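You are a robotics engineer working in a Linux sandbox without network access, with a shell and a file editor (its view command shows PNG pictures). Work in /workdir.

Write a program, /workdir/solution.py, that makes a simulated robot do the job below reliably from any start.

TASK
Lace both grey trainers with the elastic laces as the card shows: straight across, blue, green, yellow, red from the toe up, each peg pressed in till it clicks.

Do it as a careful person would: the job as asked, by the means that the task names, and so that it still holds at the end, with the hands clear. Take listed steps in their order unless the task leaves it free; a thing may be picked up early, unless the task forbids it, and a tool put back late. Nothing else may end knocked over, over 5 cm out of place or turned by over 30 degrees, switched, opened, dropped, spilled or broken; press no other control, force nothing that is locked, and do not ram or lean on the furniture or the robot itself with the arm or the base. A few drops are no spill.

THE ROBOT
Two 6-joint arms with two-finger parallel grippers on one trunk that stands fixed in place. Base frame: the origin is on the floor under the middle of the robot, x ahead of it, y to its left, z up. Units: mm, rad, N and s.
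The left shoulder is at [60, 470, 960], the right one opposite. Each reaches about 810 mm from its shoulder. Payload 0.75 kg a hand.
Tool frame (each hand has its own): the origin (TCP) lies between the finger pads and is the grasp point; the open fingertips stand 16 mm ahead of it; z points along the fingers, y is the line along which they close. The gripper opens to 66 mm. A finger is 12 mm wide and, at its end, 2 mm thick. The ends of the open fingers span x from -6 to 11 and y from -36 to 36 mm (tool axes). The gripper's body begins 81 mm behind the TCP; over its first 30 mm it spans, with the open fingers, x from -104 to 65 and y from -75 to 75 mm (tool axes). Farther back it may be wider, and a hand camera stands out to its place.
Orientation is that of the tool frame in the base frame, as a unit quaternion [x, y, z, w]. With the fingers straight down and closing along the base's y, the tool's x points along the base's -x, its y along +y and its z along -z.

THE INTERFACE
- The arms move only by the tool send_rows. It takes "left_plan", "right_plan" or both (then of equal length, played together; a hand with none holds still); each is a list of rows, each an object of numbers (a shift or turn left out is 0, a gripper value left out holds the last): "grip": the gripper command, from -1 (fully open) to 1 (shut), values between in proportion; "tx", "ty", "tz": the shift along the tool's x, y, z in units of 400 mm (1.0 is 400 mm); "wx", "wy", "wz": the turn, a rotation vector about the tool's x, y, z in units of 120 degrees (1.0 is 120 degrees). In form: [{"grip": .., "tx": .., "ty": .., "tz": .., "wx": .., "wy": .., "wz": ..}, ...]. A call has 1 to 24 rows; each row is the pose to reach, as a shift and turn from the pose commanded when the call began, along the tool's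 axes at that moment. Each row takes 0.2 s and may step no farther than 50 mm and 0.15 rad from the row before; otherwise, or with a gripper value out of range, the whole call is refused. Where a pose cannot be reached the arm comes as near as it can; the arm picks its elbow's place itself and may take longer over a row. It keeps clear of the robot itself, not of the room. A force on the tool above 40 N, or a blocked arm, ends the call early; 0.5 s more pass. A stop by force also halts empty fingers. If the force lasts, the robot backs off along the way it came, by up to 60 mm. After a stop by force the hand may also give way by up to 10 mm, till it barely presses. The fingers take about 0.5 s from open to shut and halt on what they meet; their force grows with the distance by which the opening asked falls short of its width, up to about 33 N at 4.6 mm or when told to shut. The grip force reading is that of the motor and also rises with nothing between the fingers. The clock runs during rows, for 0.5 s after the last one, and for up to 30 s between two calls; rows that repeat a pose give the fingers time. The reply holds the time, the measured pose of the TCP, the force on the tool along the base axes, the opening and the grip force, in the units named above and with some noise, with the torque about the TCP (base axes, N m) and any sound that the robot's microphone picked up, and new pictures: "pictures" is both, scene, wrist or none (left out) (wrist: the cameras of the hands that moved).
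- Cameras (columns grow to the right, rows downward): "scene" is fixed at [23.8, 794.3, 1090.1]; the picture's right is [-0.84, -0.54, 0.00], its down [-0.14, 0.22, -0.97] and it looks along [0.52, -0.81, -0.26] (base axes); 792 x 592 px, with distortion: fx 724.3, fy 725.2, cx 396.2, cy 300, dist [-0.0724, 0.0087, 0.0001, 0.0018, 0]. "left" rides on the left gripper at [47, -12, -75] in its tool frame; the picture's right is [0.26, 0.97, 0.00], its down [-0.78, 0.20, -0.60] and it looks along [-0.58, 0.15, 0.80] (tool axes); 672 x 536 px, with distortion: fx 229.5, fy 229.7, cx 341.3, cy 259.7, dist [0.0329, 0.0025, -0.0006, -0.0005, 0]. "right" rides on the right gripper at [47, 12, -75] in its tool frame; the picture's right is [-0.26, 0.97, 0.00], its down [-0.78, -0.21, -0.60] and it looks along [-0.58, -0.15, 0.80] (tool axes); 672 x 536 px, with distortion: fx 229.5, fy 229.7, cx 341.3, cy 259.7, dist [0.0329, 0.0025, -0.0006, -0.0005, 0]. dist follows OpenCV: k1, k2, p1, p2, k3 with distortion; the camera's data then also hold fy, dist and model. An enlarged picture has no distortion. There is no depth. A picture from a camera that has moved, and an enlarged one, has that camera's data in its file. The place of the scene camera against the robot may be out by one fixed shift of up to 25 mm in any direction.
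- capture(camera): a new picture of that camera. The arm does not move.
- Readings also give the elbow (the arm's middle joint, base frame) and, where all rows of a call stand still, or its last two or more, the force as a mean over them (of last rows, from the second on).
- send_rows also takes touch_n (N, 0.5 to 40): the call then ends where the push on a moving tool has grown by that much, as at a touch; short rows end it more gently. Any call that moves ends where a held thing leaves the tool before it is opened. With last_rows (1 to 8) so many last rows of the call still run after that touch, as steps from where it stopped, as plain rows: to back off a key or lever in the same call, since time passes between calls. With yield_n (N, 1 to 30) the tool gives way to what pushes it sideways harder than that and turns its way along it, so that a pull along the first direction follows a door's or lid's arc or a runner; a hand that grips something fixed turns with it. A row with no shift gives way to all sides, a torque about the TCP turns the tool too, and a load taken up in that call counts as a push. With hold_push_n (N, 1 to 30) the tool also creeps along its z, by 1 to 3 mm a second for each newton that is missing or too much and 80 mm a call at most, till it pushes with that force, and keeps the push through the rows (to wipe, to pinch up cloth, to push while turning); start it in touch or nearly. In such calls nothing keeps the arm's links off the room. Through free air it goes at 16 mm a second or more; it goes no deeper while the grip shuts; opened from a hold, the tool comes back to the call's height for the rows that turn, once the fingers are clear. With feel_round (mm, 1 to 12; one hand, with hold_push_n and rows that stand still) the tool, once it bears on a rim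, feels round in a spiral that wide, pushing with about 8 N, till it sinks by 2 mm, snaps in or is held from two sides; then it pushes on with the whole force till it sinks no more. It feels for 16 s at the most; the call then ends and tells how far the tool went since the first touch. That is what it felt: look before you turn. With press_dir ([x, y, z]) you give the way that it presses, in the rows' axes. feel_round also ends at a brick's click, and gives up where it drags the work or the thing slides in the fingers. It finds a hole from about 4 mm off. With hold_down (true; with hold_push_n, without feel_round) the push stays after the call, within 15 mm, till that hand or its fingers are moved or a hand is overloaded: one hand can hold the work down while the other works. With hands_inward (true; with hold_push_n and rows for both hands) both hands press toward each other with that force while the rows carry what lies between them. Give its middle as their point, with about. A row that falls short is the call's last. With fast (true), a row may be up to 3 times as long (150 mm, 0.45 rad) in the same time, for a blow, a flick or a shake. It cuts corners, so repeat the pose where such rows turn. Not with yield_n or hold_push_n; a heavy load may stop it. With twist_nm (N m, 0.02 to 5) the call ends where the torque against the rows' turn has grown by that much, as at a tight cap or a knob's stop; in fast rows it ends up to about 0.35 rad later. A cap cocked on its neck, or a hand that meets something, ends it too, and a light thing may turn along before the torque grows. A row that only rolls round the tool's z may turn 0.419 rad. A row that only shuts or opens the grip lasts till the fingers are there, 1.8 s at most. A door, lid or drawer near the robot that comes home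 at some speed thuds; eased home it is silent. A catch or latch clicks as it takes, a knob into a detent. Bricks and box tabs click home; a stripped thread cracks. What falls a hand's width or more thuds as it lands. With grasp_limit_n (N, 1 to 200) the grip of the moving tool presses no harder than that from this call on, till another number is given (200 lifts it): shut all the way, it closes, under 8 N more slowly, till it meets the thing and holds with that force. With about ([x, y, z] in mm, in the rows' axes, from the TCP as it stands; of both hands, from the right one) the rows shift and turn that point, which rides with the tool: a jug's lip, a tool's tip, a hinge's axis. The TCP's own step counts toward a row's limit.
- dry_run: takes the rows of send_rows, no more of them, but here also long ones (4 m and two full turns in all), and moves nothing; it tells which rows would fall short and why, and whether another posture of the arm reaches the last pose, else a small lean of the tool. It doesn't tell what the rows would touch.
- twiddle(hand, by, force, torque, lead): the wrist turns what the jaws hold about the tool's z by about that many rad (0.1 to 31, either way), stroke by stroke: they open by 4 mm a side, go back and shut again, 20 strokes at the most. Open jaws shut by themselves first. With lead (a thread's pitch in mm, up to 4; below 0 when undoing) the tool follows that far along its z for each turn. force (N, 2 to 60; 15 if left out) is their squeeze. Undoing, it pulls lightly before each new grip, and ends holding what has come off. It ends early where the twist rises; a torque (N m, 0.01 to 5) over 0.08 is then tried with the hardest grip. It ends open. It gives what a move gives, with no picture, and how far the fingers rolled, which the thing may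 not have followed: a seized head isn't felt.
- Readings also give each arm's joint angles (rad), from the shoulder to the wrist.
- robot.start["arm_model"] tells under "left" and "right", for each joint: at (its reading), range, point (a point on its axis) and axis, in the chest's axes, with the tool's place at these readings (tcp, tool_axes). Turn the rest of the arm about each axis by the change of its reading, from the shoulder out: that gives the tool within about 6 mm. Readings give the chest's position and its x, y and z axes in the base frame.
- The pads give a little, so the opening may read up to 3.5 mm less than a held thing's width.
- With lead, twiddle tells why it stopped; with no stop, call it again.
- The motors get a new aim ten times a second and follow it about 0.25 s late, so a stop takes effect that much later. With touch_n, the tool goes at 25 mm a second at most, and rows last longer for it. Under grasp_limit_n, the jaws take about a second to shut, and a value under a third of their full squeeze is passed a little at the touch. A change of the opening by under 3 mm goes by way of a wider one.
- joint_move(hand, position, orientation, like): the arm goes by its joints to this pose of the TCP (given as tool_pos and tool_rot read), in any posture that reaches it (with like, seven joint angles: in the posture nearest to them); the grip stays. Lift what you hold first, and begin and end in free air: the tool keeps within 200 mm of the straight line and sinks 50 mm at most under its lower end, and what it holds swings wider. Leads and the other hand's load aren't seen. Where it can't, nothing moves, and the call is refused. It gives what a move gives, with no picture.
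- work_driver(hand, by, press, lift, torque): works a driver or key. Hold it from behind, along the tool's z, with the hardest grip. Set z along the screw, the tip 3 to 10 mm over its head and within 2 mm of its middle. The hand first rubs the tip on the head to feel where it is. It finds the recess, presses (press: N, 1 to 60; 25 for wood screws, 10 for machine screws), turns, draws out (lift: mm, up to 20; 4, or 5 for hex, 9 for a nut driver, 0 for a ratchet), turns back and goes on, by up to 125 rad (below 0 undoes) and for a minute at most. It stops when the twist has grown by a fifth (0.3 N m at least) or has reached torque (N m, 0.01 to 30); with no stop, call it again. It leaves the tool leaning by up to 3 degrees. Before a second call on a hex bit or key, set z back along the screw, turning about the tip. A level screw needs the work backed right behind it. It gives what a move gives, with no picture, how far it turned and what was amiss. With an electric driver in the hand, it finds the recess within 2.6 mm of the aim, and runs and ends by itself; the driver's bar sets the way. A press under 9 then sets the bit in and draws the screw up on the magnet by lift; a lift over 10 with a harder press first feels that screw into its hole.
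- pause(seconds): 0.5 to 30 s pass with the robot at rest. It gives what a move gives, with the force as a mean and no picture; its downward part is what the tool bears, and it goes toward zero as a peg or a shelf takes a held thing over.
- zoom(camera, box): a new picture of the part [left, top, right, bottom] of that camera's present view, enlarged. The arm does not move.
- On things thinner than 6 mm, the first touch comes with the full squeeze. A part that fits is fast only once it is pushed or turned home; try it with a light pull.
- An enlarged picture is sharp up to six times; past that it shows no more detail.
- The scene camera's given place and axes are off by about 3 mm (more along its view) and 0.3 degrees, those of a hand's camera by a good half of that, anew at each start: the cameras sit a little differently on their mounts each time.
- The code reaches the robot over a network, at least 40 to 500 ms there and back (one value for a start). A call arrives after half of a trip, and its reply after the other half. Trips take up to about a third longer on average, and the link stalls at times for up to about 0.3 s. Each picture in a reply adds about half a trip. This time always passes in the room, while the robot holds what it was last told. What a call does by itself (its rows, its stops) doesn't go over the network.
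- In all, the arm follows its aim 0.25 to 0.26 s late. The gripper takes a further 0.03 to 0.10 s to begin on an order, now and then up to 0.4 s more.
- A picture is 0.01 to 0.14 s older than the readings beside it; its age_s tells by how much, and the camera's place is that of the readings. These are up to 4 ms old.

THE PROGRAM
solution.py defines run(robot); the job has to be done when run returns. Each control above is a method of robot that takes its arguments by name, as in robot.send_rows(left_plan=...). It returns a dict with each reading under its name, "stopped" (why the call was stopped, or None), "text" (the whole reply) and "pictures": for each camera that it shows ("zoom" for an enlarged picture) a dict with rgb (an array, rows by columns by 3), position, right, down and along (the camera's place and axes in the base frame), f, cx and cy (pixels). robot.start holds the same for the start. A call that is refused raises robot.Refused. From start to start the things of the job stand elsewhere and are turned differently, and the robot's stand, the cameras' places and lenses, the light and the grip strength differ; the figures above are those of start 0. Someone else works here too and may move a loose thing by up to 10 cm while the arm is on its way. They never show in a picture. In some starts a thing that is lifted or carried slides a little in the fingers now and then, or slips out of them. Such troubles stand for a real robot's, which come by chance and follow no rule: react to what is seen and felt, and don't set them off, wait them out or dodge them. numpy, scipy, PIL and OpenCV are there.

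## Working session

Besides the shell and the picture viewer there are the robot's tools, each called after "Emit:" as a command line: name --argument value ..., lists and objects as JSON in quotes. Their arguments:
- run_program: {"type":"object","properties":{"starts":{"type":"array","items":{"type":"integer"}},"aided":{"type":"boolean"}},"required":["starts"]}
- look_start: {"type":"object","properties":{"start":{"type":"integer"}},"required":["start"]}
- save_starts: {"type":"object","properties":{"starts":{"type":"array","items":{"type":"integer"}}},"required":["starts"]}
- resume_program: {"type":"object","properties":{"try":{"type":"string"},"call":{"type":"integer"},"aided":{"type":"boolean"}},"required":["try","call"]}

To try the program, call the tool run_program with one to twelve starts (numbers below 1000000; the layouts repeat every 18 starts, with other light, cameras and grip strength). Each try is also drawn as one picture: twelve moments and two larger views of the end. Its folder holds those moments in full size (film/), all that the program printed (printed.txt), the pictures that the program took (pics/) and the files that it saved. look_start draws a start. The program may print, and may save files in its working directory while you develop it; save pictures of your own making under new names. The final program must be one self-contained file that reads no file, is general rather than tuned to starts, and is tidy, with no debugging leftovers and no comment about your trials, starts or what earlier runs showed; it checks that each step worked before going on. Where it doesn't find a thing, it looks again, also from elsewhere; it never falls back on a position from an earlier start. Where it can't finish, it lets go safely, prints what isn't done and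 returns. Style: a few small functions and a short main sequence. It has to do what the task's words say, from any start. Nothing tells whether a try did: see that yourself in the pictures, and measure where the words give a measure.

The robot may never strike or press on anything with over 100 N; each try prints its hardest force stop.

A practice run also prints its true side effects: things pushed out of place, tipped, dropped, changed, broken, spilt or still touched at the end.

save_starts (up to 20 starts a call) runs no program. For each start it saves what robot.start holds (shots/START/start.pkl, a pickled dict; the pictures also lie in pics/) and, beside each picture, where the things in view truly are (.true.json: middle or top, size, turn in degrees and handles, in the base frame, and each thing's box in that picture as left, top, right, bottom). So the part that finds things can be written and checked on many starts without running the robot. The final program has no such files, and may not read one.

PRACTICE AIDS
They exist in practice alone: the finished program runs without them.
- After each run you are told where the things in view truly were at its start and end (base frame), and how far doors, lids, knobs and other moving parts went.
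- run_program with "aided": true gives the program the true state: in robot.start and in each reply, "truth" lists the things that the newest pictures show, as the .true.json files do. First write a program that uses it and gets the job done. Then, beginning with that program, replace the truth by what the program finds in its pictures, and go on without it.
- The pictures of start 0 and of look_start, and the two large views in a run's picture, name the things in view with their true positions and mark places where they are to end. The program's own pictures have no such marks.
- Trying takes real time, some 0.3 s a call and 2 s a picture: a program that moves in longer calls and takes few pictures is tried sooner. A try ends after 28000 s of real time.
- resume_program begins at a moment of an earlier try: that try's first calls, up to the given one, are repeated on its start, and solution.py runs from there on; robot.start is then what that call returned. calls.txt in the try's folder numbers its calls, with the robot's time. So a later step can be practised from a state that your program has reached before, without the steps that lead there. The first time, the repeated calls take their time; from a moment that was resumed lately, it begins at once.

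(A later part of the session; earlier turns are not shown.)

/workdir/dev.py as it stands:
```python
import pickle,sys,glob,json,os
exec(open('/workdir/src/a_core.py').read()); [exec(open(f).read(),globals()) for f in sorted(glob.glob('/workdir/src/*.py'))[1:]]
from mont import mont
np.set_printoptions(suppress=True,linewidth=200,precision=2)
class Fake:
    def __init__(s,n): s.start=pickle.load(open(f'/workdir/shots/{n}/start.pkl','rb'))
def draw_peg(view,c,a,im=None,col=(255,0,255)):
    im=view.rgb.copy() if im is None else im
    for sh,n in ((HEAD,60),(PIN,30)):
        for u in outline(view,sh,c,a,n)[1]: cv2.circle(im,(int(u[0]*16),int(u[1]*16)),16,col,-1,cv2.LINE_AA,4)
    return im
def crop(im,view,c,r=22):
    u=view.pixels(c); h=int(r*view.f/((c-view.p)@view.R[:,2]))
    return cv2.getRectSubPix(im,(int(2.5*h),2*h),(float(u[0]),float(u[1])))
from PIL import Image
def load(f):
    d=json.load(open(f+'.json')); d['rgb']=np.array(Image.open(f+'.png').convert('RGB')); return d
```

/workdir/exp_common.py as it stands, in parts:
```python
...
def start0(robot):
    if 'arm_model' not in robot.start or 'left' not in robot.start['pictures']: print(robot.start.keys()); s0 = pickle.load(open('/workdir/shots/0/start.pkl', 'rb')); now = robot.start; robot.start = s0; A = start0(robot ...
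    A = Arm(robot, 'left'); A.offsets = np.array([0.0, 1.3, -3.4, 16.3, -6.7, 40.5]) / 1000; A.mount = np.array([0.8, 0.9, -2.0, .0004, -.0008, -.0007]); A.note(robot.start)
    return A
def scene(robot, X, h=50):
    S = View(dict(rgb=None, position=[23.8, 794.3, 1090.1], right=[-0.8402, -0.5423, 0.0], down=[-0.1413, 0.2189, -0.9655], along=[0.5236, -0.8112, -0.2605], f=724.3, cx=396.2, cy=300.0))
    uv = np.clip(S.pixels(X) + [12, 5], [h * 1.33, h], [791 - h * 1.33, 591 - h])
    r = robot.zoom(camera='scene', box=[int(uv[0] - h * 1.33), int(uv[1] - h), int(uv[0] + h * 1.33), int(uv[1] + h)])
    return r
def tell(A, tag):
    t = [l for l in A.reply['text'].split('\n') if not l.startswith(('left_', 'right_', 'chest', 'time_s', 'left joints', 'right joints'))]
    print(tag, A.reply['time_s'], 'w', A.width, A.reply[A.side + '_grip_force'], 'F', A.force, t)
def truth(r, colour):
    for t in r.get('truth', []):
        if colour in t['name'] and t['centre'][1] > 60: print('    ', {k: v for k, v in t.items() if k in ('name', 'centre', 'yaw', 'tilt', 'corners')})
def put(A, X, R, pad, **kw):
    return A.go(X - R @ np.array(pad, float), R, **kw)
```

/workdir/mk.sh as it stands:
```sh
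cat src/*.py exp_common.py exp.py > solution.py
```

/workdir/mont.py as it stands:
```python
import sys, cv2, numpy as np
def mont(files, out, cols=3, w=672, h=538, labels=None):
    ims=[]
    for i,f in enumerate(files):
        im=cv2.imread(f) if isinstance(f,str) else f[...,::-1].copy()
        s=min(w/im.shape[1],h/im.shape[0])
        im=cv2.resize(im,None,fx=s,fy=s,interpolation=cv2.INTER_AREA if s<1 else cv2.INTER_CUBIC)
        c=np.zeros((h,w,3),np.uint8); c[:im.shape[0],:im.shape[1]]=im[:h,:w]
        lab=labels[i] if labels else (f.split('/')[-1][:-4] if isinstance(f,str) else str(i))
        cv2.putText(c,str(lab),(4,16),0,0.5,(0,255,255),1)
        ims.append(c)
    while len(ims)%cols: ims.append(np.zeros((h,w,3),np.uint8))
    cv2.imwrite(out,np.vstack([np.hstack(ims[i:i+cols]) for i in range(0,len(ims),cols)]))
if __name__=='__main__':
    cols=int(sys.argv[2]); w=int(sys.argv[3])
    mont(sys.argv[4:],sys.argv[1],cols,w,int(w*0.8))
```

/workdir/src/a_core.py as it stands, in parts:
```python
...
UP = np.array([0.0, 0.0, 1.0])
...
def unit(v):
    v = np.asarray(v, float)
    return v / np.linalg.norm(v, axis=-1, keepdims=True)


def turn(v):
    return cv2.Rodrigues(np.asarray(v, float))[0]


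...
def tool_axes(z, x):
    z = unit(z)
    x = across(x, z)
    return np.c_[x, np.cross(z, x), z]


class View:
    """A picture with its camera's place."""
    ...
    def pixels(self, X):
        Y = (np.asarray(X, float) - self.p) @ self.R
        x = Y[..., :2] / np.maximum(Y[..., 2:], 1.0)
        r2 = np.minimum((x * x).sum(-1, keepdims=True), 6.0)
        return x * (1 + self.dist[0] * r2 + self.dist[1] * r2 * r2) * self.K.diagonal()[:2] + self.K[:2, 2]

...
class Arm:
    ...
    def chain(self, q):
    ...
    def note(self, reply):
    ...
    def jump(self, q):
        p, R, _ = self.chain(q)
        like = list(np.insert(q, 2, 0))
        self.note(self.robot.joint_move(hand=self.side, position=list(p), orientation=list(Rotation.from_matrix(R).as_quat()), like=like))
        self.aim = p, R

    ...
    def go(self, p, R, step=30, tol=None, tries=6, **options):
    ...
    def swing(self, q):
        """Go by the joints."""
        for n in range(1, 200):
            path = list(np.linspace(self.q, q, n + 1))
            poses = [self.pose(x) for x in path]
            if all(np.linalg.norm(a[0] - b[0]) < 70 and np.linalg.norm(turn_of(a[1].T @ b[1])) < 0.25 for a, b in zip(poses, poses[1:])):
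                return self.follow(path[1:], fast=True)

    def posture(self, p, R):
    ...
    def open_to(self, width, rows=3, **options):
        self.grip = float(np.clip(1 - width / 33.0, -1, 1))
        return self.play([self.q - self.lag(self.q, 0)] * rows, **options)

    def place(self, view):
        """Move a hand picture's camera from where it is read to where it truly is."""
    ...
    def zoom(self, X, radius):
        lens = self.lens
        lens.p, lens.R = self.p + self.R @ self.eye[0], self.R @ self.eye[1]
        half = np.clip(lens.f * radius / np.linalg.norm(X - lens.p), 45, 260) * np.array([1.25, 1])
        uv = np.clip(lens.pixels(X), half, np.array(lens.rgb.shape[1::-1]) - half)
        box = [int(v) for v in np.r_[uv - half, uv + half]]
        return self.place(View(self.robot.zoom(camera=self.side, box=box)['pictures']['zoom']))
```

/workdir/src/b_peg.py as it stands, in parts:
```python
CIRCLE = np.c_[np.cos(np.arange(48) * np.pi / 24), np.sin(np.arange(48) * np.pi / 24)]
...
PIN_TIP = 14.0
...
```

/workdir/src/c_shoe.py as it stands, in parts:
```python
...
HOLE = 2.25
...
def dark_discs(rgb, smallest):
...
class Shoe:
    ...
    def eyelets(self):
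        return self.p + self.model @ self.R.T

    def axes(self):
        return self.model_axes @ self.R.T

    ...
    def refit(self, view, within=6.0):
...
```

Emit:
resume_program --try "009_start0" --call 38 --aided true

```text
start 0: the program ran to its end; ended at 70 s after 24 calls; force stops 0; side effects: tie yellow left b is still touched; tie yellow left is still touched; picture: runs/011_start0/film.png
truly, at the start (base frame, mm): blue elastic lace middle [446.0, 368.0, 744.0]; blue lace peg middle [440.0, 340.0, 746.0], turned 69.0 degrees; blue lace peg middle [458.0, 393.0, 746.0], turned -107.0 degrees; blue elastic lace middle [472.0, -139.0, 747.0]; blue lace peg middle [496.0, -154.0, 746.0], turned 150.0 degrees; blue lace peg middle [445.0, -137.0, 746.0], turned -9.0 degrees; green elastic lace middle [496.0, 265.0, 756.0]; green lace peg middle [512.0, 291.0, 758.0], turned -127.0 degrees; green lace peg middle [473.0, 245.0, 758.0], turned 46.0 degrees; green elastic lace middle [407.0, -194.0, 744.0]; green lace peg middle [419.0, -221.0, 746.0], turned 113.0 degrees; green lace peg middle [411.0, -164.0, 746.0], turned -96.0 degrees; yellow elastic lace middle [385.0, 328.0, 748.0]; yellow lace peg middle [378.0, 360.0, 746.0], turned -65.0 degrees; yellow lace peg middle [396.0, 298.0, 746.0], turned 99.0 degrees; yellow elastic lace middle [554.0, -94.0, 746.0]
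truly, at the end (base frame, mm): blue elastic lace middle [446.0, 368.0, 744.0]; blue lace peg middle [440.0, 340.0, 746.0], turned 69.0 degrees; blue lace peg middle [458.0, 393.0, 746.0], turned -107.0 degrees; blue elastic lace middle [472.0, -139.0, 747.0]; blue lace peg middle [496.0, -154.0, 746.0], turned 150.0 degrees; blue lace peg middle [445.0, -137.0, 746.0], turned -9.0 degrees; green elastic lace middle [496.0, 265.0, 756.0]; green lace peg middle [512.0, 291.0, 758.0], turned -127.0 degrees; green lace peg middle [473.0, 245.0, 758.0], turned 46.0 degrees; green elastic lace middle [407.0, -194.0, 744.0]; green lace peg middle [419.0, -221.0, 746.0], turned 113.0 degrees; green lace peg middle [411.0, -164.0, 746.0], turned -96.0 degrees; yellow elastic lace middle [528.0, 145.0, 825.0]; yellow lace peg middle [543.0, 133.0, 804.0], turned 155.0 degrees; yellow lace peg middle [518.0, 173.0, 827.0], turned -85.0 degrees; yellow elastic lace middle [554.0, -94.0, 746.0]
t_grip_force', 'left_joint angles', 'left_elbow', 'right_tool_pos', 'right_tool_rot', 'right_contact_force', 'right_wrist_torque', 'right_grip_width', 'right_grip_force', 'right_joint angles', 'right_elbow', "left joints allow a turn about the tool's z of", 'chest position', 'chest axes', 'truth', 'pictures', 'arm_model'])
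[0.35 0.44 1.45 0.26 1.78 0.45] [0.52 0.25 1.85 0.56 0.3  2.8 ]
   refit [0 1 3 4 5] [ 0.04 -0.27  0.11] [-0.04 -0.23  0.05]
      err [0.01 0.84 0.32] [  1.   -2.3   0.2 -22.2  -6.8  22.3]
      err [-0.29 -0.16 -0.56] [ 0.9  0.9  0.2  1.8 -0.8 -0.7]
      err [-0.28 -0.34  1.06] [ 1.  -2.7  0.4 -8.2 -0.8  8.3]
      err [-0.22  0.71  0.49] [ -0.9  -2.5   0.4 -29.2  -0.8  36.3]
      err [0.66 0.47 0.03] [ -1.5   0.7  -0.1  13.8   0.8 -14.7]
      err [-0.06  0.45 -0.35] [ -0.8   0.2   1.1   3.9   0.4 -12.7]
   refit [0 1 2 3 5] [-0.01  0.24 -0.1 ] [ 0.03 -0.07  0.03]
depth -1.4 side [ 0.3   1.65 -0.43] 54.2 w 10.3 33.1 F [-0.1  1.5  3.7] []
depth -1.8 side [ 1.93  0.7  -0.68] 55.5 w 10.8 32.7 F [-5.1  3.7  6.2] []
     {'name': 'yellow elastic lace', 'centre': [522.0, 146.0, 829.0], 'corners': [[514.0, 167.0, 834.0], [534.0, 131.0, 814.0], [534.0, 131.0, 814.0], [514.0, 167.0, 834.0]]}
     {'name': 'yellow lace peg', 'centre': [537.0, 133.0, 808.0], 'yaw': 152.0, 'tilt': 66}
     {'name': 'yellow lace peg', 'centre': [513.0, 173.0, 829.0], 'yaw': -87.0, 'tilt': 19}
depth -1.9 side [ 2.6   0.41 -0.81] 57.5 w 10.8 32.8 F [1.2 0.4 6.5] []
depth -1.7 side [ 3.69  0.49 -1.12] 59.6 w 10.8 33.0 F [-1.5  2.9  9. ] []
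     {'name': 'yellow elastic lace', 'centre': [523.0, 145.0, 829.0], 'corners': [[516.0, 167.0, 834.0], [535.0, 131.0, 814.0], [535.0, 131.0, 814.0], [516.0, 167.0, 834.0]]}
     {'name': 'yellow lace peg', 'centre': [537.0, 133.0, 807.0], 'yaw': 153.0, 'tilt': 68}
     {'name': 'yellow lace peg', 'centre': [514.0, 173.0, 829.0], 'yaw': -86.0, 'tilt': 20}
depth -1.9 side [ 4.79  0.32 -1.39] 62.6 w 10.8 32.8 F [ 0.6  1.5 11.7] []
depth -2.4 side [ 7.04 -0.41 -1.86] 65.9 w 10.8 32.9 F [-0.5  2.8 13.5] []
depth -3.9 side [ 9.64 -0.03 -2.66] 69.8 w 10.8 33.2 F [ 3.   1.7 12.9] []
     {'name': 'yellow elastic lace', 'centre': [528.0, 145.0, 825.0], 'corners': [[520.0, 167.0, 830.0], [540.0, 131.0, 811.0], [540.0, 131.0, 811.0], [520.0, 167.0, 830.0]]}
     {'name': 'yellow lace peg', 'centre': [543.0, 133.0, 804.0], 'yaw': 155.0, 'tilt': 67}
     {'name': 'yellow lace peg', 'centre': [518.0, 173.0, 827.0], 'yaw': -85.0, 'tilt': 30}
```

```bash
cd /workdir && ls runs/011_start0/pics/*.png; python3 mont.py v/a.png 3 640 runs/011_start0/pics/*_zoom.png
```

```text
runs/011_start0/pics/053_zoom.png
runs/011_start0/pics/061_zoom.png
runs/011_start0/pics/062_zoom.png
runs/011_start0/pics/066_zoom.png
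runs/011_start0/pics/069_zoom.png
runs/011_start0/pics/075_zoom.png
runs/011_start0/pics/076_zoom.png
```

View /workdir/v/a.png

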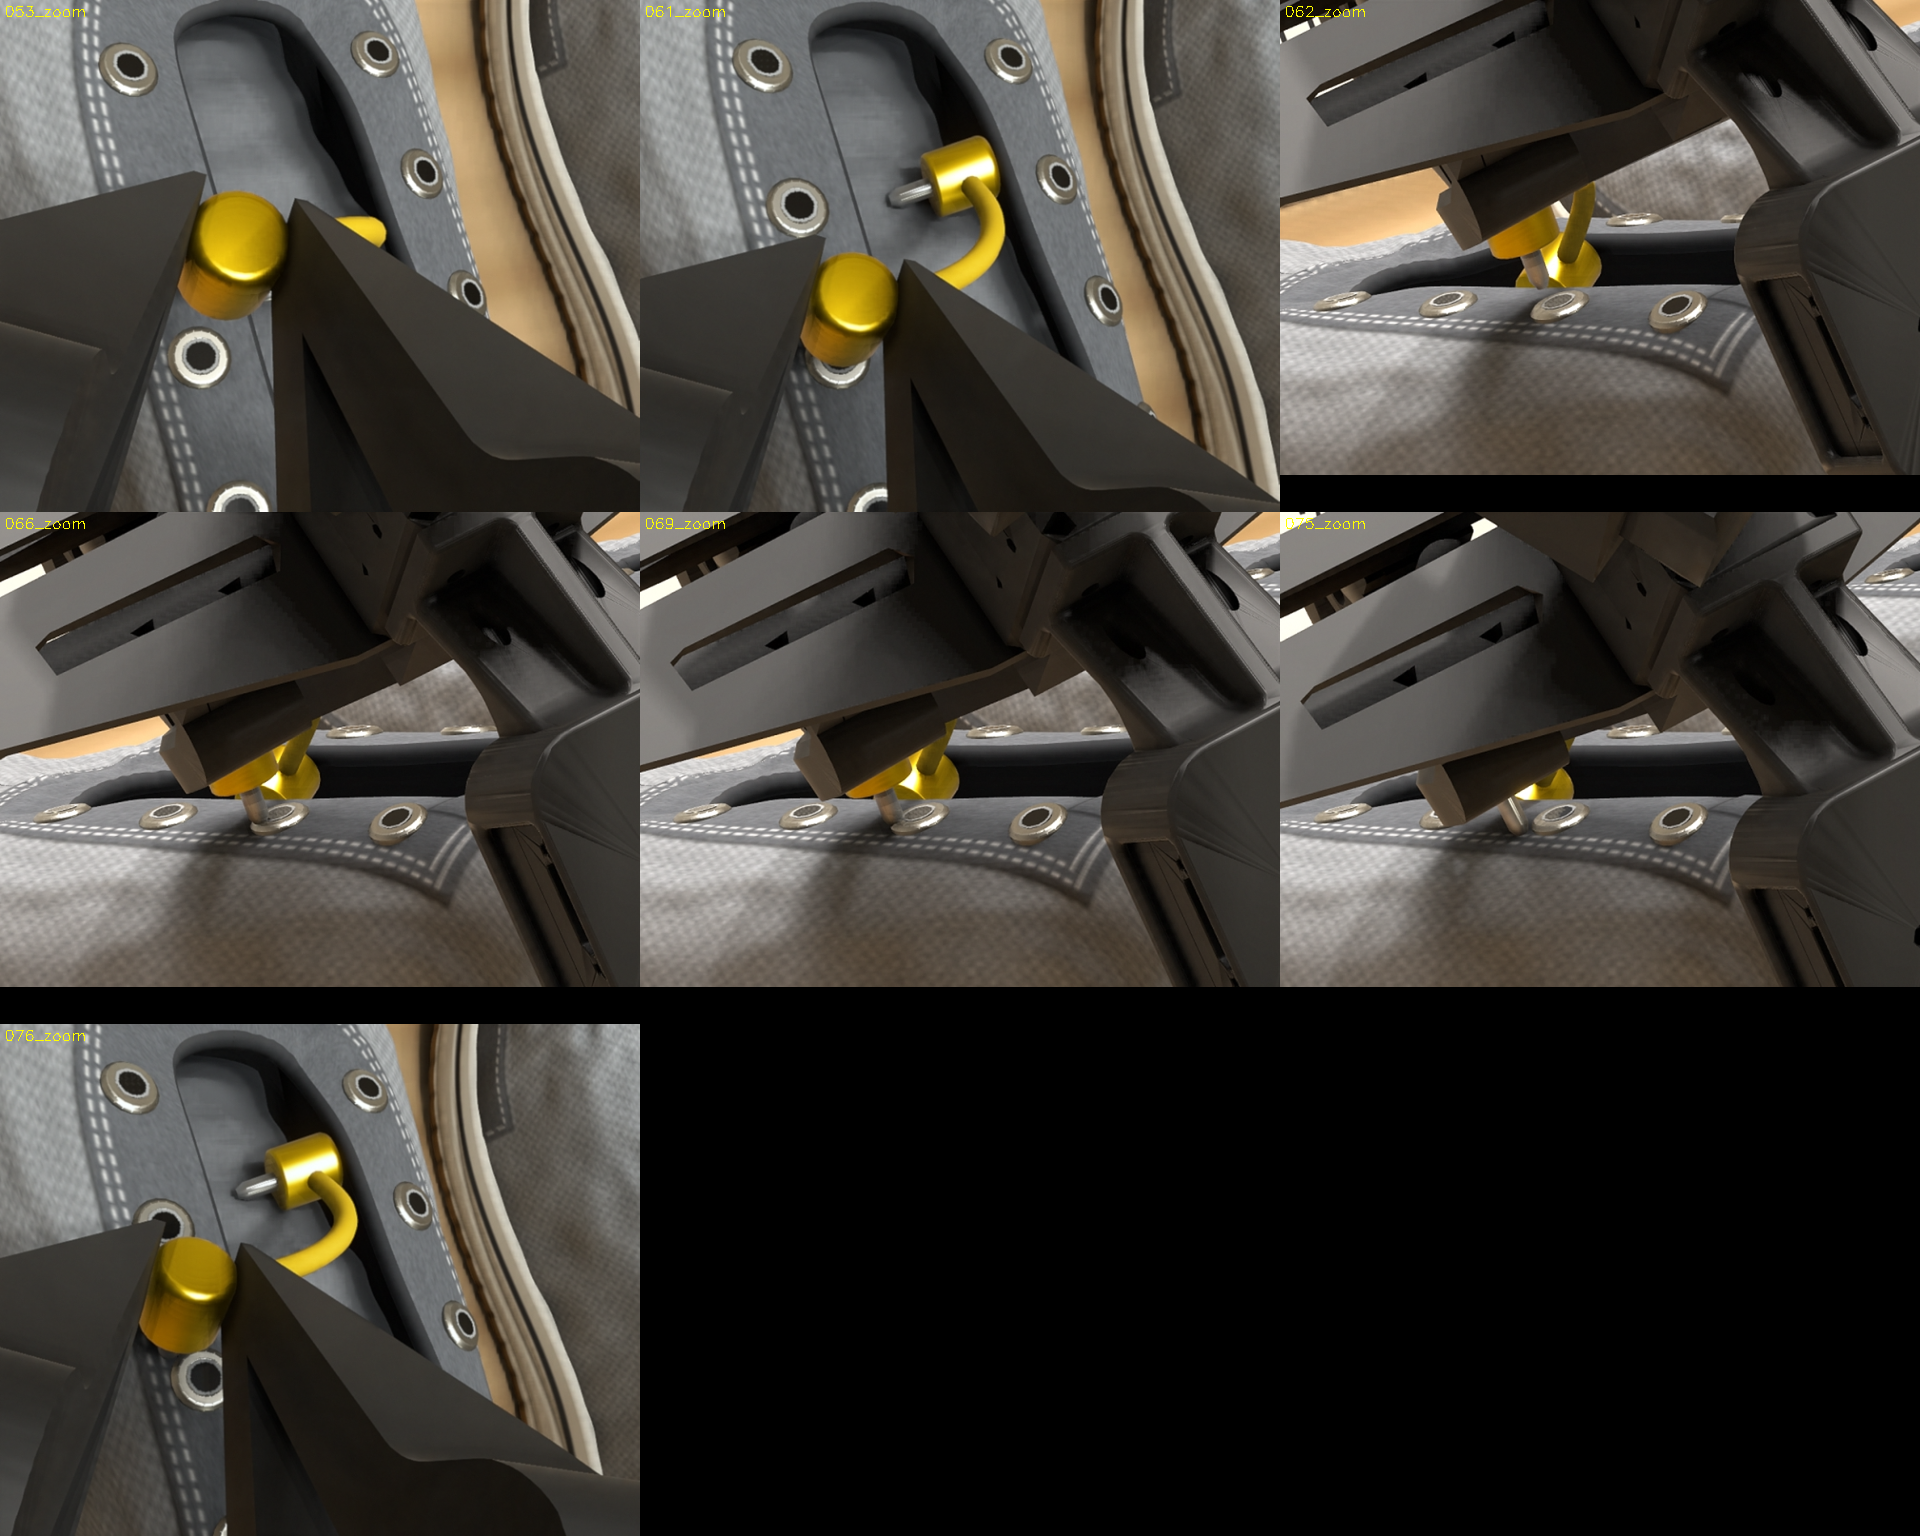

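```bash
cd /workdir && cat > t9.py <<'E'
from dev import *
exec(open('exp_common.py').read())
A=start0(Fake(0)); ims=[]
A.q=np.array([0.52,0.25,1.85,0.56,0.3,2.8])
v=A.place(View(load('runs/011_start0/pics/061_zoom'))); p,R=v.tool
shoe = Shoe(1, [521.9, 137.5, 817.7], turn(UP * -0.008)); shoe.refit(v); shoe.refit(v)
c, a = np.array([-1.09,0.47,17.28]), unit([-0.79,0.01,0.61])
def eyes(v,im):
    for X,n in zip(shoe.eyelets(),shoe.axes()):
        for u in v.pixels(X+np.c_[CIRCLE[::3]*HOLE,np.zeros(16)]@tool_axes(n,np.eye(3)[0]).T): cv2.circle(im,(int(u[0]*16),int(u[1]*16)),12,(0,255,0),-1,cv2.LINE_AA,4)
    return im
ims.append(crop(eyes(v,draw_peg(v,p+R@c,R@a)),v,p+R@c,18))
s=View(load('runs/011_start0/pics/062_zoom'))
discs=dark_discs(s.rgb,2); print([d[0] for d in discs]); print(s.pixels(shoe.eyelets()))
seen=np.array([[d[0]] for d in discs])[:,0]
pred=s.pixels(shoe.eyelets())
s.K[:2,2]+=np.array([419,326])-pred[6]
ims.append(crop(eyes(s,draw_peg(s,p+R@c,R@a)),s,p+R@c,30))
print(p+R@c+4*R@a,R@a,shoe.eyelets()[4])
mont(ims,'v/a.png',2,900,720)
E
python3 t9.py
```

```text
   refit [0 1 2 3 5] [ 0.04 -0.02  0.04] [ 0.   -0.22  0.06]
   refit [0 1 2 3 5] [-0.01 -0.   -0.01] [ 0.01 -0.08  0.02]
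[array([441.8,  28.7]), array([657.95, 372.72]), array([724.25, 520.06]), array([488.99, 377.47]), array([205.77, 369.37])]
[[-16.03 304.47]
 [206.58 212.56]
 [111.94 306.68]
 [345.82 206.66]
 [246.68 307.69]
 [485.57 202.69]
 [388.33 311.42]
 [632.82 204.35]]
[513.56 170.32 832.89] [-0.26 -0.19 -0.95] [509.6  166.16 820.87]
```

View /workdir/v/a.png

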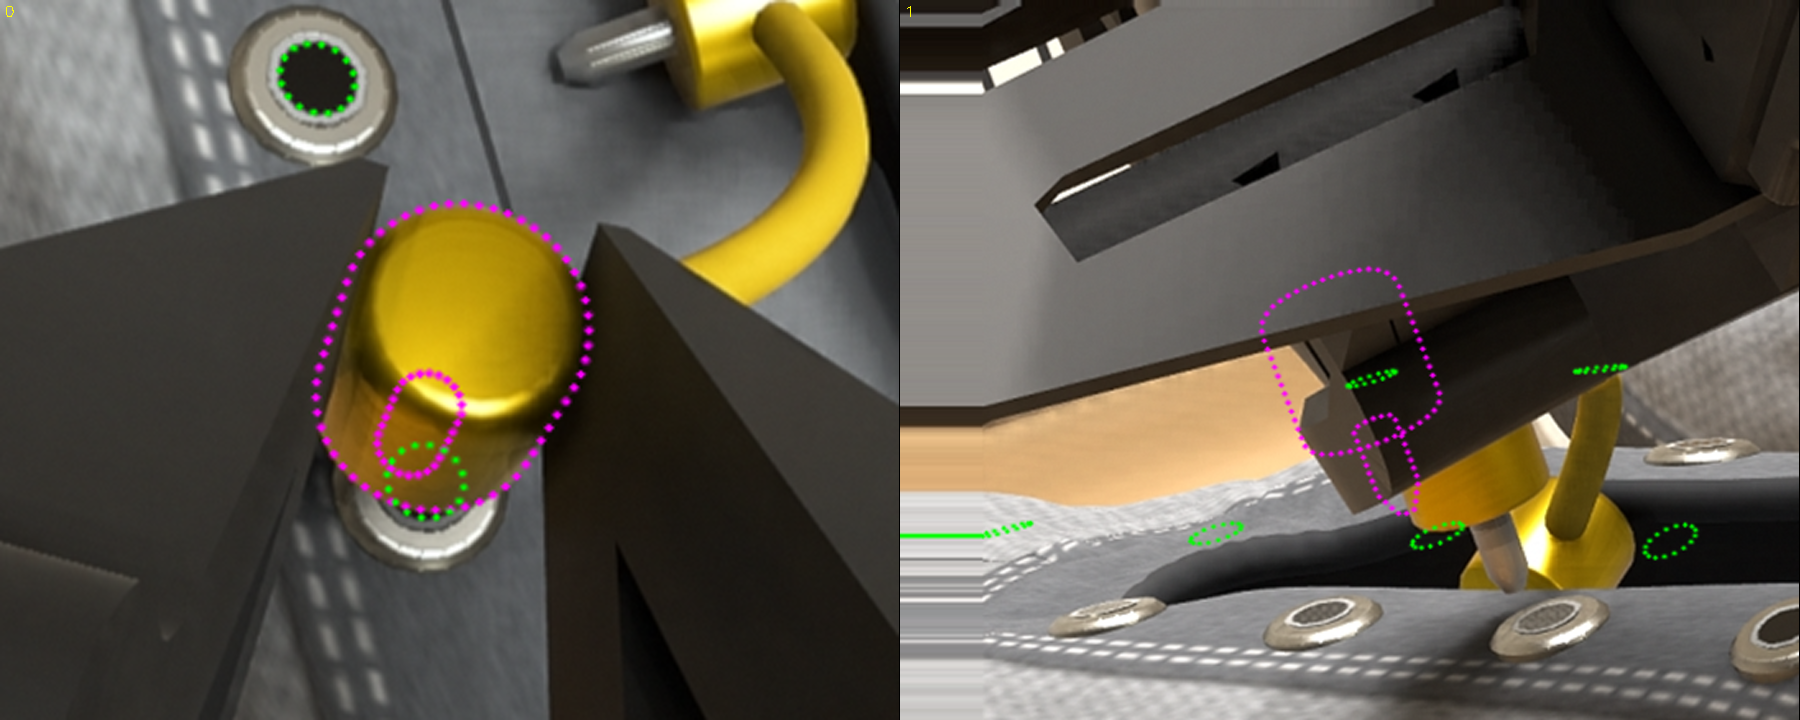

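```bash
cd /workdir && tail -22 runs/011_start0/calls.txt; cat > exp.py <<'E'
def run(robot):
    A = start0(robot); A.grip = 1.0
    c, a = np.array([-1.09,0.47,17.28]), unit([-0.79,0.01,0.61])
    shoe = Shoe(1, [521.9, 137.5, 817.7], turn(UP * -0.008))
    k = 4; n = shoe.axes()[k]
    pad = c + a * PIN_TIP
    def where():
        e = A.p + A.R @ pad - shoe.eyelets()[k]
        tell(A, 'depth %.1f side %s' % (e @ n, e - n * (e @ n)))
    where()
    A.note(robot.send_rows(left_plan=[dict(grip=1)] * 10, hold_push_n=15, feel_round=4, press_dir=list(map(float, a))))
    where(); print({k: v for k, v in A.reply.items() if k not in robot.start})
    truth(scene(robot, shoe.p, 35), 'yellow')
    A.zoom(shoe.p, 45)
E
sh mk.sh
```

```text
41 42.5 s send_rows
42 44.8 s send_rows
43 45.0 s zoom
44 47.5 s send_rows
45 48.5 s send_rows
46 49.4 s send_rows
47 50.3 s send_rows
48 51.2 s send_rows
49 52.1 s send_rows
50 52.3 s zoom
51 52.6 s zoom
52 54.2 s send_rows
53 55.5 s send_rows
54 55.7 s zoom
55 57.5 s send_rows
56 59.6 s send_rows
57 59.8 s zoom
58 62.6 s send_rows
59 65.9 s send_rows
60 69.8 s send_rows
61 70.0 s zoom
62 70.2 s zoom
```

Emit:
resume_program --try "011_start0" --call 49 --aided true

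```text
start 0: the program ran to its end; ended at 59 s after 3 calls; force stops 0; side effects: tie yellow left b is still touched; picture: runs/012_start0/film.png
truly, at the start (base frame, mm): blue elastic lace middle [446.0, 368.0, 744.0]; blue lace peg middle [440.0, 340.0, 746.0], turned 69.0 degrees; blue lace peg middle [458.0, 393.0, 746.0], turned -107.0 degrees; blue elastic lace middle [472.0, -139.0, 747.0]; blue lace peg middle [496.0, -154.0, 746.0], turned 150.0 degrees; blue lace peg middle [445.0, -137.0, 746.0], turned -9.0 degrees; green elastic lace middle [496.0, 265.0, 756.0]; green lace peg middle [512.0, 291.0, 758.0], turned -127.0 degrees; green lace peg middle [473.0, 245.0, 758.0], turned 46.0 degrees; green elastic lace middle [407.0, -194.0, 744.0]; green lace peg middle [419.0, -221.0, 746.0], turned 113.0 degrees; green lace peg middle [411.0, -164.0, 746.0], turned -96.0 degrees; yellow elastic lace middle [385.0, 328.0, 748.0]; yellow lace peg middle [378.0, 360.0, 746.0], turned -65.0 degrees; yellow lace peg middle [396.0, 298.0, 746.0], turned 99.0 degrees; yellow elastic lace middle [554.0, -94.0, 746.0]
truly, at the end (base frame, mm): blue elastic lace middle [446.0, 368.0, 744.0]; blue lace peg middle [440.0, 340.0, 746.0], turned 69.0 degrees; blue lace peg middle [458.0, 393.0, 746.0], turned -107.0 degrees; blue elastic lace middle [472.0, -139.0, 747.0]; blue lace peg middle [496.0, -154.0, 746.0], turned 150.0 degrees; blue lace peg middle [445.0, -137.0, 746.0], turned -9.0 degrees; green elastic lace middle [496.0, 265.0, 756.0]; green lace peg middle [512.0, 291.0, 758.0], turned -127.0 degrees; green lace peg middle [473.0, 245.0, 758.0], turned 46.0 degrees; green elastic lace middle [407.0, -194.0, 744.0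]; green lace peg middle [419.0, -221.0, 746.0], turned 113.0 degrees; green lace peg middle [411.0, -164.0, 746.0], turned -96.0 degrees; yellow elastic lace middle [523.0, 143.0, 822.0]; yellow lace peg middle [544.0, 133.0, 804.0], turned 164.0 degrees; yellow lace peg middle [509.0, 169.0, 823.0], turned -83.0 degrees; yellow elastic lace middle [554.0, -94.0, 746.0]
dict_keys(['stopped', 'text', 'time_s', 'left_tool_pos', 'left_tool_rot', 'left_contact_force', 'left_wrist_torque', 'left_grip_width', 'left_grip_force', 'left_joint angles', 'left_elbow', 'right_tool_pos', 'right_tool_rot', 'right_contact_force', 'right_wrist_torque', 'right_grip_width', 'right_grip_force', 'right_joint angles', 'right_elbow', "left joints allow a turn about the tool's z of", 'chest position', 'chest axes', 'truth', 'pictures', 'arm_model'])
depth 2.6 side [ 0.12  0.52 -0.14] 52.1 w 10.3 33.3 F [ 6.2 -2.2 -4.4] []
depth -10.2 side [ 1.22 -2.16  0.11] 58.6 w 10.8 33.0 F [-2.5  1.3  2.6] ['the left tool went since the first touch: [-4.1, 0.2, -5.6]', 'heard: snap', 'stopped in row 10 (left hand): it sank and bears again, or is held from two sides; the commanded pose is now the measured one']
{'left_mean force': [2.1, -0.31, 6.71], 'right_mean force': [-0.01, 0.06, -0.01], 'the left tool went since the first touch': [-4.1, 0.2, -5.6], 'heard': 'snap', 'stopped in row 10 (left hand)': 'it sank and bears again, or is held from two sides; the commanded pose is now the measured one'}
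     {'name': 'yellow elastic lace', 'centre': [523.0, 143.0, 822.0], 'corners': [[511.0, 163.0, 828.0], [540.0, 131.0, 809.0], [540.0, 131.0, 809.0], [511.0, 163.0, 828.0]]}
     {'name': 'yellow lace peg', 'centre': [544.0, 133.0, 804.0], 'yaw': 164.0, 'tilt': 65}
     {'name': 'yellow lace peg', 'centre': [509.0, 169.0, 823.0], 'yaw': -83.0, 'tilt': 19}
```

```bash
cd /workdir
cat > exp.py <<'E'
def run(robot):
    A = start0(robot); A.grip = 1.0; A.aim = A.chain(A.q)[:2]
    c, a = np.array([-1.09,0.47,17.28]), unit([-0.79,0.01,0.61])
    shoe = Shoe(1, [521.9, 137.5, 817.7], turn(UP * -0.008))
    k = 4; n = shoe.axes()[k]
    X = A.p + A.R @ c
    R0 = A.R
    for t in (-0.25, -0.5):
        put(A, X, turn(n * t) @ R0, c, step=3); tell(A, 'spin'); print(A.reply['left_wrist_torque'])
        truth(scene(robot, shoe.p, 35), 'yellow')
    A.zoom(shoe.p, 45)
    A.open_to(20); tell(A, 'open')
    A.go(A.p + n * 25, A.R, step=5)
    truth(scene(robot, shoe.p, 35), 'yellow')
    A.zoom(shoe.p, 45)
E
sh mk.sh; tail -4 runs/012_start0/calls.txt
```

```text
49 52.1 s send_rows
50 58.6 s send_rows
51 58.8 s zoom
52 59.1 s zoom
```

Emit:
resume_program --try "012_start0" --call 50 --aided true

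```text
start 0: the program ran to its end; ended at 66 s after 9 calls; force stops 0; side effects: none; picture: runs/013_start0/film.png
truly, at the start (base frame, mm): blue elastic lace middle [446.0, 368.0, 744.0]; blue lace peg middle [440.0, 340.0, 746.0], turned 69.0 degrees; blue lace peg middle [458.0, 393.0, 746.0], turned -107.0 degrees; blue elastic lace middle [472.0, -139.0, 747.0]; blue lace peg middle [496.0, -154.0, 746.0], turned 150.0 degrees; blue lace peg middle [445.0, -137.0, 746.0], turned -9.0 degrees; green elastic lace middle [496.0, 265.0, 756.0]; green lace peg middle [512.0, 291.0, 758.0], turned -127.0 degrees; green lace peg middle [473.0, 245.0, 758.0], turned 46.0 degrees; green elastic lace middle [407.0, -194.0, 744.0]; green lace peg middle [419.0, -221.0, 746.0], turned 113.0 degrees; green lace peg middle [411.0, -164.0, 746.0], turned -96.0 degrees; yellow elastic lace middle [385.0, 328.0, 748.0]; yellow lace peg middle [378.0, 360.0, 746.0], turned -65.0 degrees; yellow lace peg middle [396.0, 298.0, 746.0], turned 99.0 degrees; yellow elastic lace middle [554.0, -94.0, 746.0]
truly, at the end (base frame, mm): blue elastic lace middle [446.0, 368.0, 744.0]; blue lace peg middle [440.0, 340.0, 746.0], turned 69.0 degrees; blue lace peg middle [458.0, 393.0, 746.0], turned -107.0 degrees; blue elastic lace middle [472.0, -139.0, 747.0]; blue lace peg middle [496.0, -154.0, 746.0], turned 150.0 degrees; blue lace peg middle [445.0, -137.0, 746.0], turned -9.0 degrees; green elastic lace middle [496.0, 265.0, 756.0]; green lace peg middle [512.0, 291.0, 758.0], turned -127.0 degrees; green lace peg middle [473.0, 245.0, 758.0], turned 46.0 degrees; green elastic lace middle [407.0, -194.0, 744.0]; green lace peg middle [419.0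, -221.0, 746.0], turned 113.0 degrees; green lace peg middle [411.0, -164.0, 746.0], turned -96.0 degrees; yellow elastic lace middle [517.0, 148.0, 824.0]; yellow lace peg middle [538.0, 137.0, 808.0], turned 168.0 degrees; yellow lace peg middle [512.0, 174.0, 824.0], turned -112.0 degrees; yellow elastic lace middle [554.0, -94.0, 746.0]
dict_keys(['stopped', 'text', 'time_s', 'left_tool_pos', 'left_tool_rot', 'left_contact_force', 'left_mean force', 'left_wrist_torque', 'left_grip_width', 'left_grip_force', 'left_joint angles', 'left_elbow', 'right_tool_pos', 'right_tool_rot', 'right_contact_force', 'right_mean force', 'right_wrist_torque', 'right_grip_width', 'right_grip_force', 'right_joint angles', 'right_elbow', "left joints allow a turn about the tool's z of", 'the left tool went since the first touch', 'chest position', 'chest axes', 'heard', 'stopped in row 10 (left hand)', 'truth', 'pictures', 'arm_model'])
spin 59.9 w 10.7 32.8 F [-5.4  1.7 -0.2] []
[0.12, 0.03, 0.1]
     {'name': 'yellow elastic lace', 'centre': [520.0, 143.0, 825.0], 'corners': [[510.0, 159.0, 833.0], [538.0, 131.0, 812.0], [538.0, 131.0, 812.0], [510.0, 163.0, 833.0]]}
     {'name': 'yellow lace peg', 'centre': [543.0, 133.0, 807.0], 'yaw': 161.0, 'tilt': 63}
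     {'name': 'yellow lace peg', 'centre': [510.0, 168.0, 827.0], 'yaw': -98.0, 'tilt': 19}
spin 61.5 w 10.7 33.2 F [-4.9  1.6  0.1] []
[0.08, 0.0, 0.18]
     {'name': 'yellow elastic lace', 'centre': [518.0, 144.0, 827.0], 'corners': [[509.0, 160.0, 835.0], [535.0, 132.0, 814.0], [535.0, 132.0, 814.0], [510.0, 164.0, 834.0]]}
     {'name': 'yellow lace peg', 'centre': [540.0, 133.0, 809.0], 'yaw': 162.0, 'tilt': 64}
     {'name': 'yellow lace peg', 'centre': [512.0, 169.0, 828.0], 'yaw': -112.0, 'tilt': 18}
open 63.3 w 19.9 0.6 F [ 2.6 -0.4 -5.2] []
     {'name': 'yellow elastic lace', 'centre': [517.0, 148.0, 824.0], 'corners': [[509.0, 165.0, 830.0], [533.0, 135.0, 813.0], [533.0, 135.0, 813.0], [510.0, 168.0, 829.0]]}
     {'name': 'yellow lace peg', 'centre': [538.0, 137.0, 808.0], 'yaw': 168.0, 'tilt': 65}
     {'name': 'yellow lace peg', 'centre': [512.0, 174.0, 824.0], 'yaw': -112.0, 'tilt': 15}
```

```bash
cd /workdir && python3 mont.py v/a.png 3 640 runs/012_start0/pics/*_zoom.png runs/013_start0/pics/*_zoom.png; ls runs/012_start0/pics/*_zoom.png runs/013_start0/pics/*_zoom.png
```

```text
runs/012_start0/pics/064_zoom.png
runs/012_start0/pics/065_zoom.png
runs/013_start0/pics/066_zoom.png
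runs/013_start0/pics/068_zoom.png
runs/013_start0/pics/069_zoom.png
runs/013_start0/pics/073_zoom.png
runs/013_start0/pics/074_zoom.png
```

View /workdir/v/a.png

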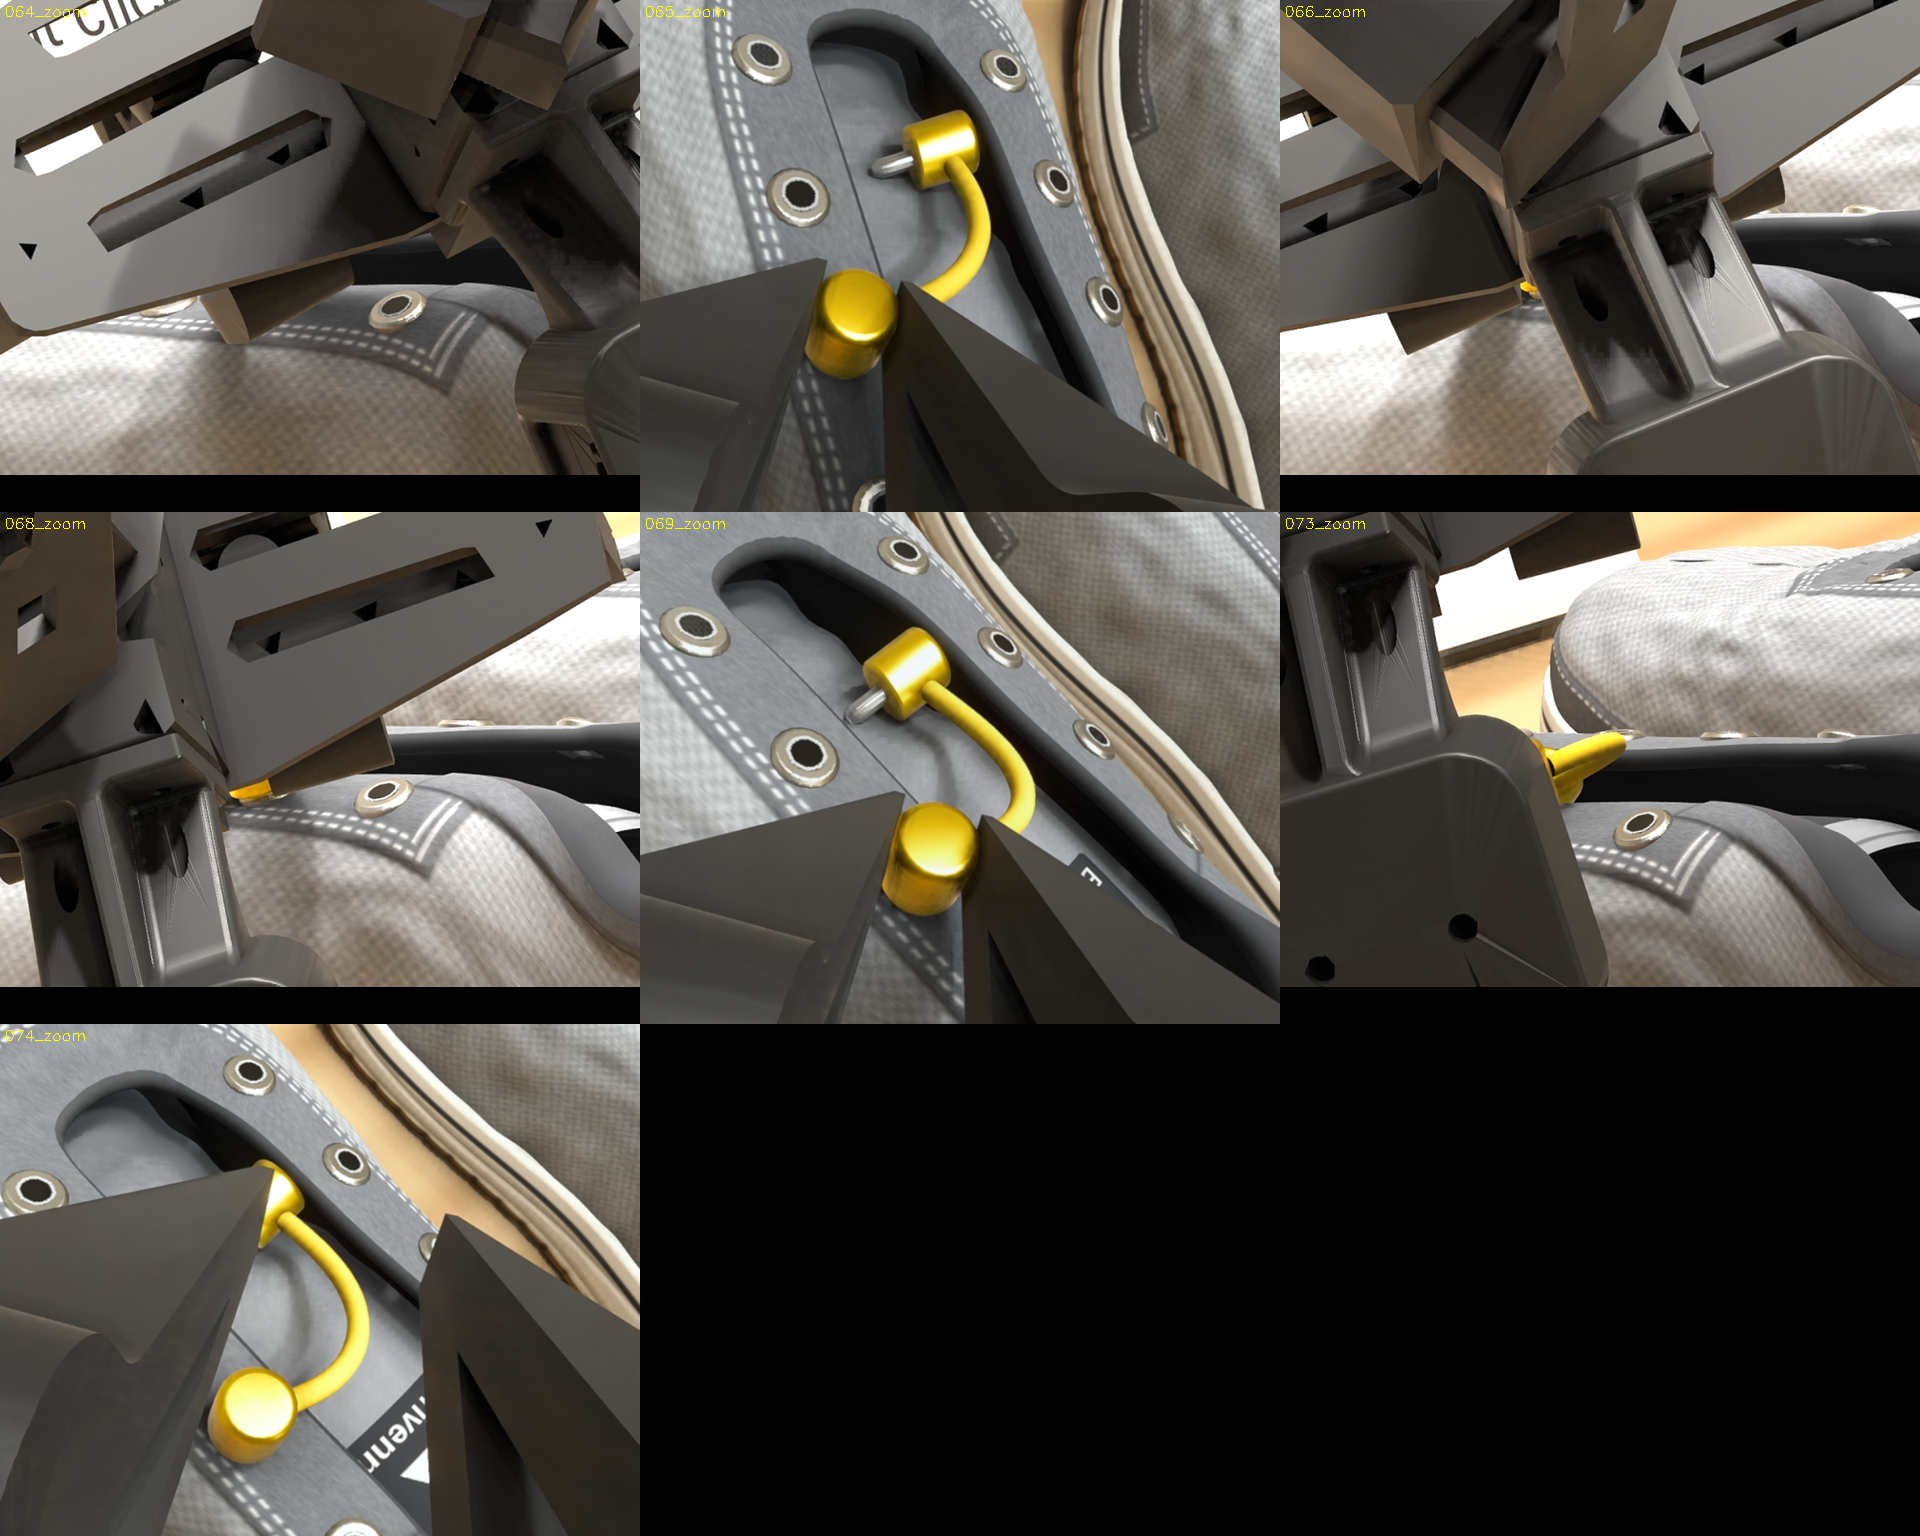

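```bash
cd /workdir
cat >> exp_common.py <<'E'
def helper(robot):
    s0 = pickle.load(open('/workdir/shots/0/start.pkl', 'rb')); now = robot.start; robot.start = s0
    B = Arm(robot, 'right'); robot.start = now
    B.offsets = np.array([0,2.4,1.7,75.8,-19.6,2.7]) / 1000; B.mount = np.array([-1.2,-0.3,0.2,0,0,0]); B.note(now); return B
def watch_from(B, X, eye):
    along = unit(X - eye); right = unit(np.cross(along, UP)); C = np.c_[right, np.cross(along, right), along]
    R = C @ turn([-0.25, 0, 0]) @ B.eye[1].T
    q = B.posture(eye - R @ B.eye[0], R); print('watch', q, eye - R @ B.eye[0]); B.jump(q)
def snap(A, a, force=15, wide=4):
    A.note(A.robot.send_rows(**{A.side + '_plan': [dict(grip=1)] * 10}, hold_push_n=force, feel_round=wide, press_dir=list(map(float, a))))
    A.aim = A.chain(A.q)[:2]; tell(A, 'snap')
E
cat > exp.py <<'E'
def run(robot):
    A = start0(robot); A.grip = 1.0; B = helper(robot)
    c, a = np.array([-1.09,0.47,17.28]), unit([-0.79,0.01,0.61])
    shoe = Shoe(1, [521.9, 137.5, 817.7], turn(UP * -0.008))
    k = 4; n = shoe.axes()[k]; E = shoe.eyelets()[k]; inward = unit(shoe.eyelets()[k + 1] - E)
    watch_from(B, shoe.p + [-12, 0, 10], shoe.p + [-150, -170, 110])
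    R = tool_axes(-n, np.array([1., -0.5, 0])) @ tool_axes(a, np.array([1., 0, 0])).T
    pad = c + a * PIN_TIP
    A.go(A.p + [0, 0, 70], A.R)
    A.swing(A.posture(E + [0, 0, 100] - R @ pad, R))
    for side, h in ((30, 70), (30, 35), (20, 20), (8, 8), (0, 3)):
        put(A, E + inward * side + (UP if side else n) * h, R, pad, step=5)
        v = B.zoom(shoe.p + [-12, 0, 15], 50); truth(robot.start, 'x')
    A.zoom(shoe.p, 45)
    snap(A, a)
    A.open_to(20)
    A.go(A.p + n * 25 - A.R[:, 2] * 15, A.R, step=5)
    truth(scene(robot, shoe.p, 35), 'yellow')
    A.zoom(shoe.p, 45); B.zoom(shoe.p + [-12, 0, 15], 50)
E
sh mk.sh
```

```text
(no output)
```

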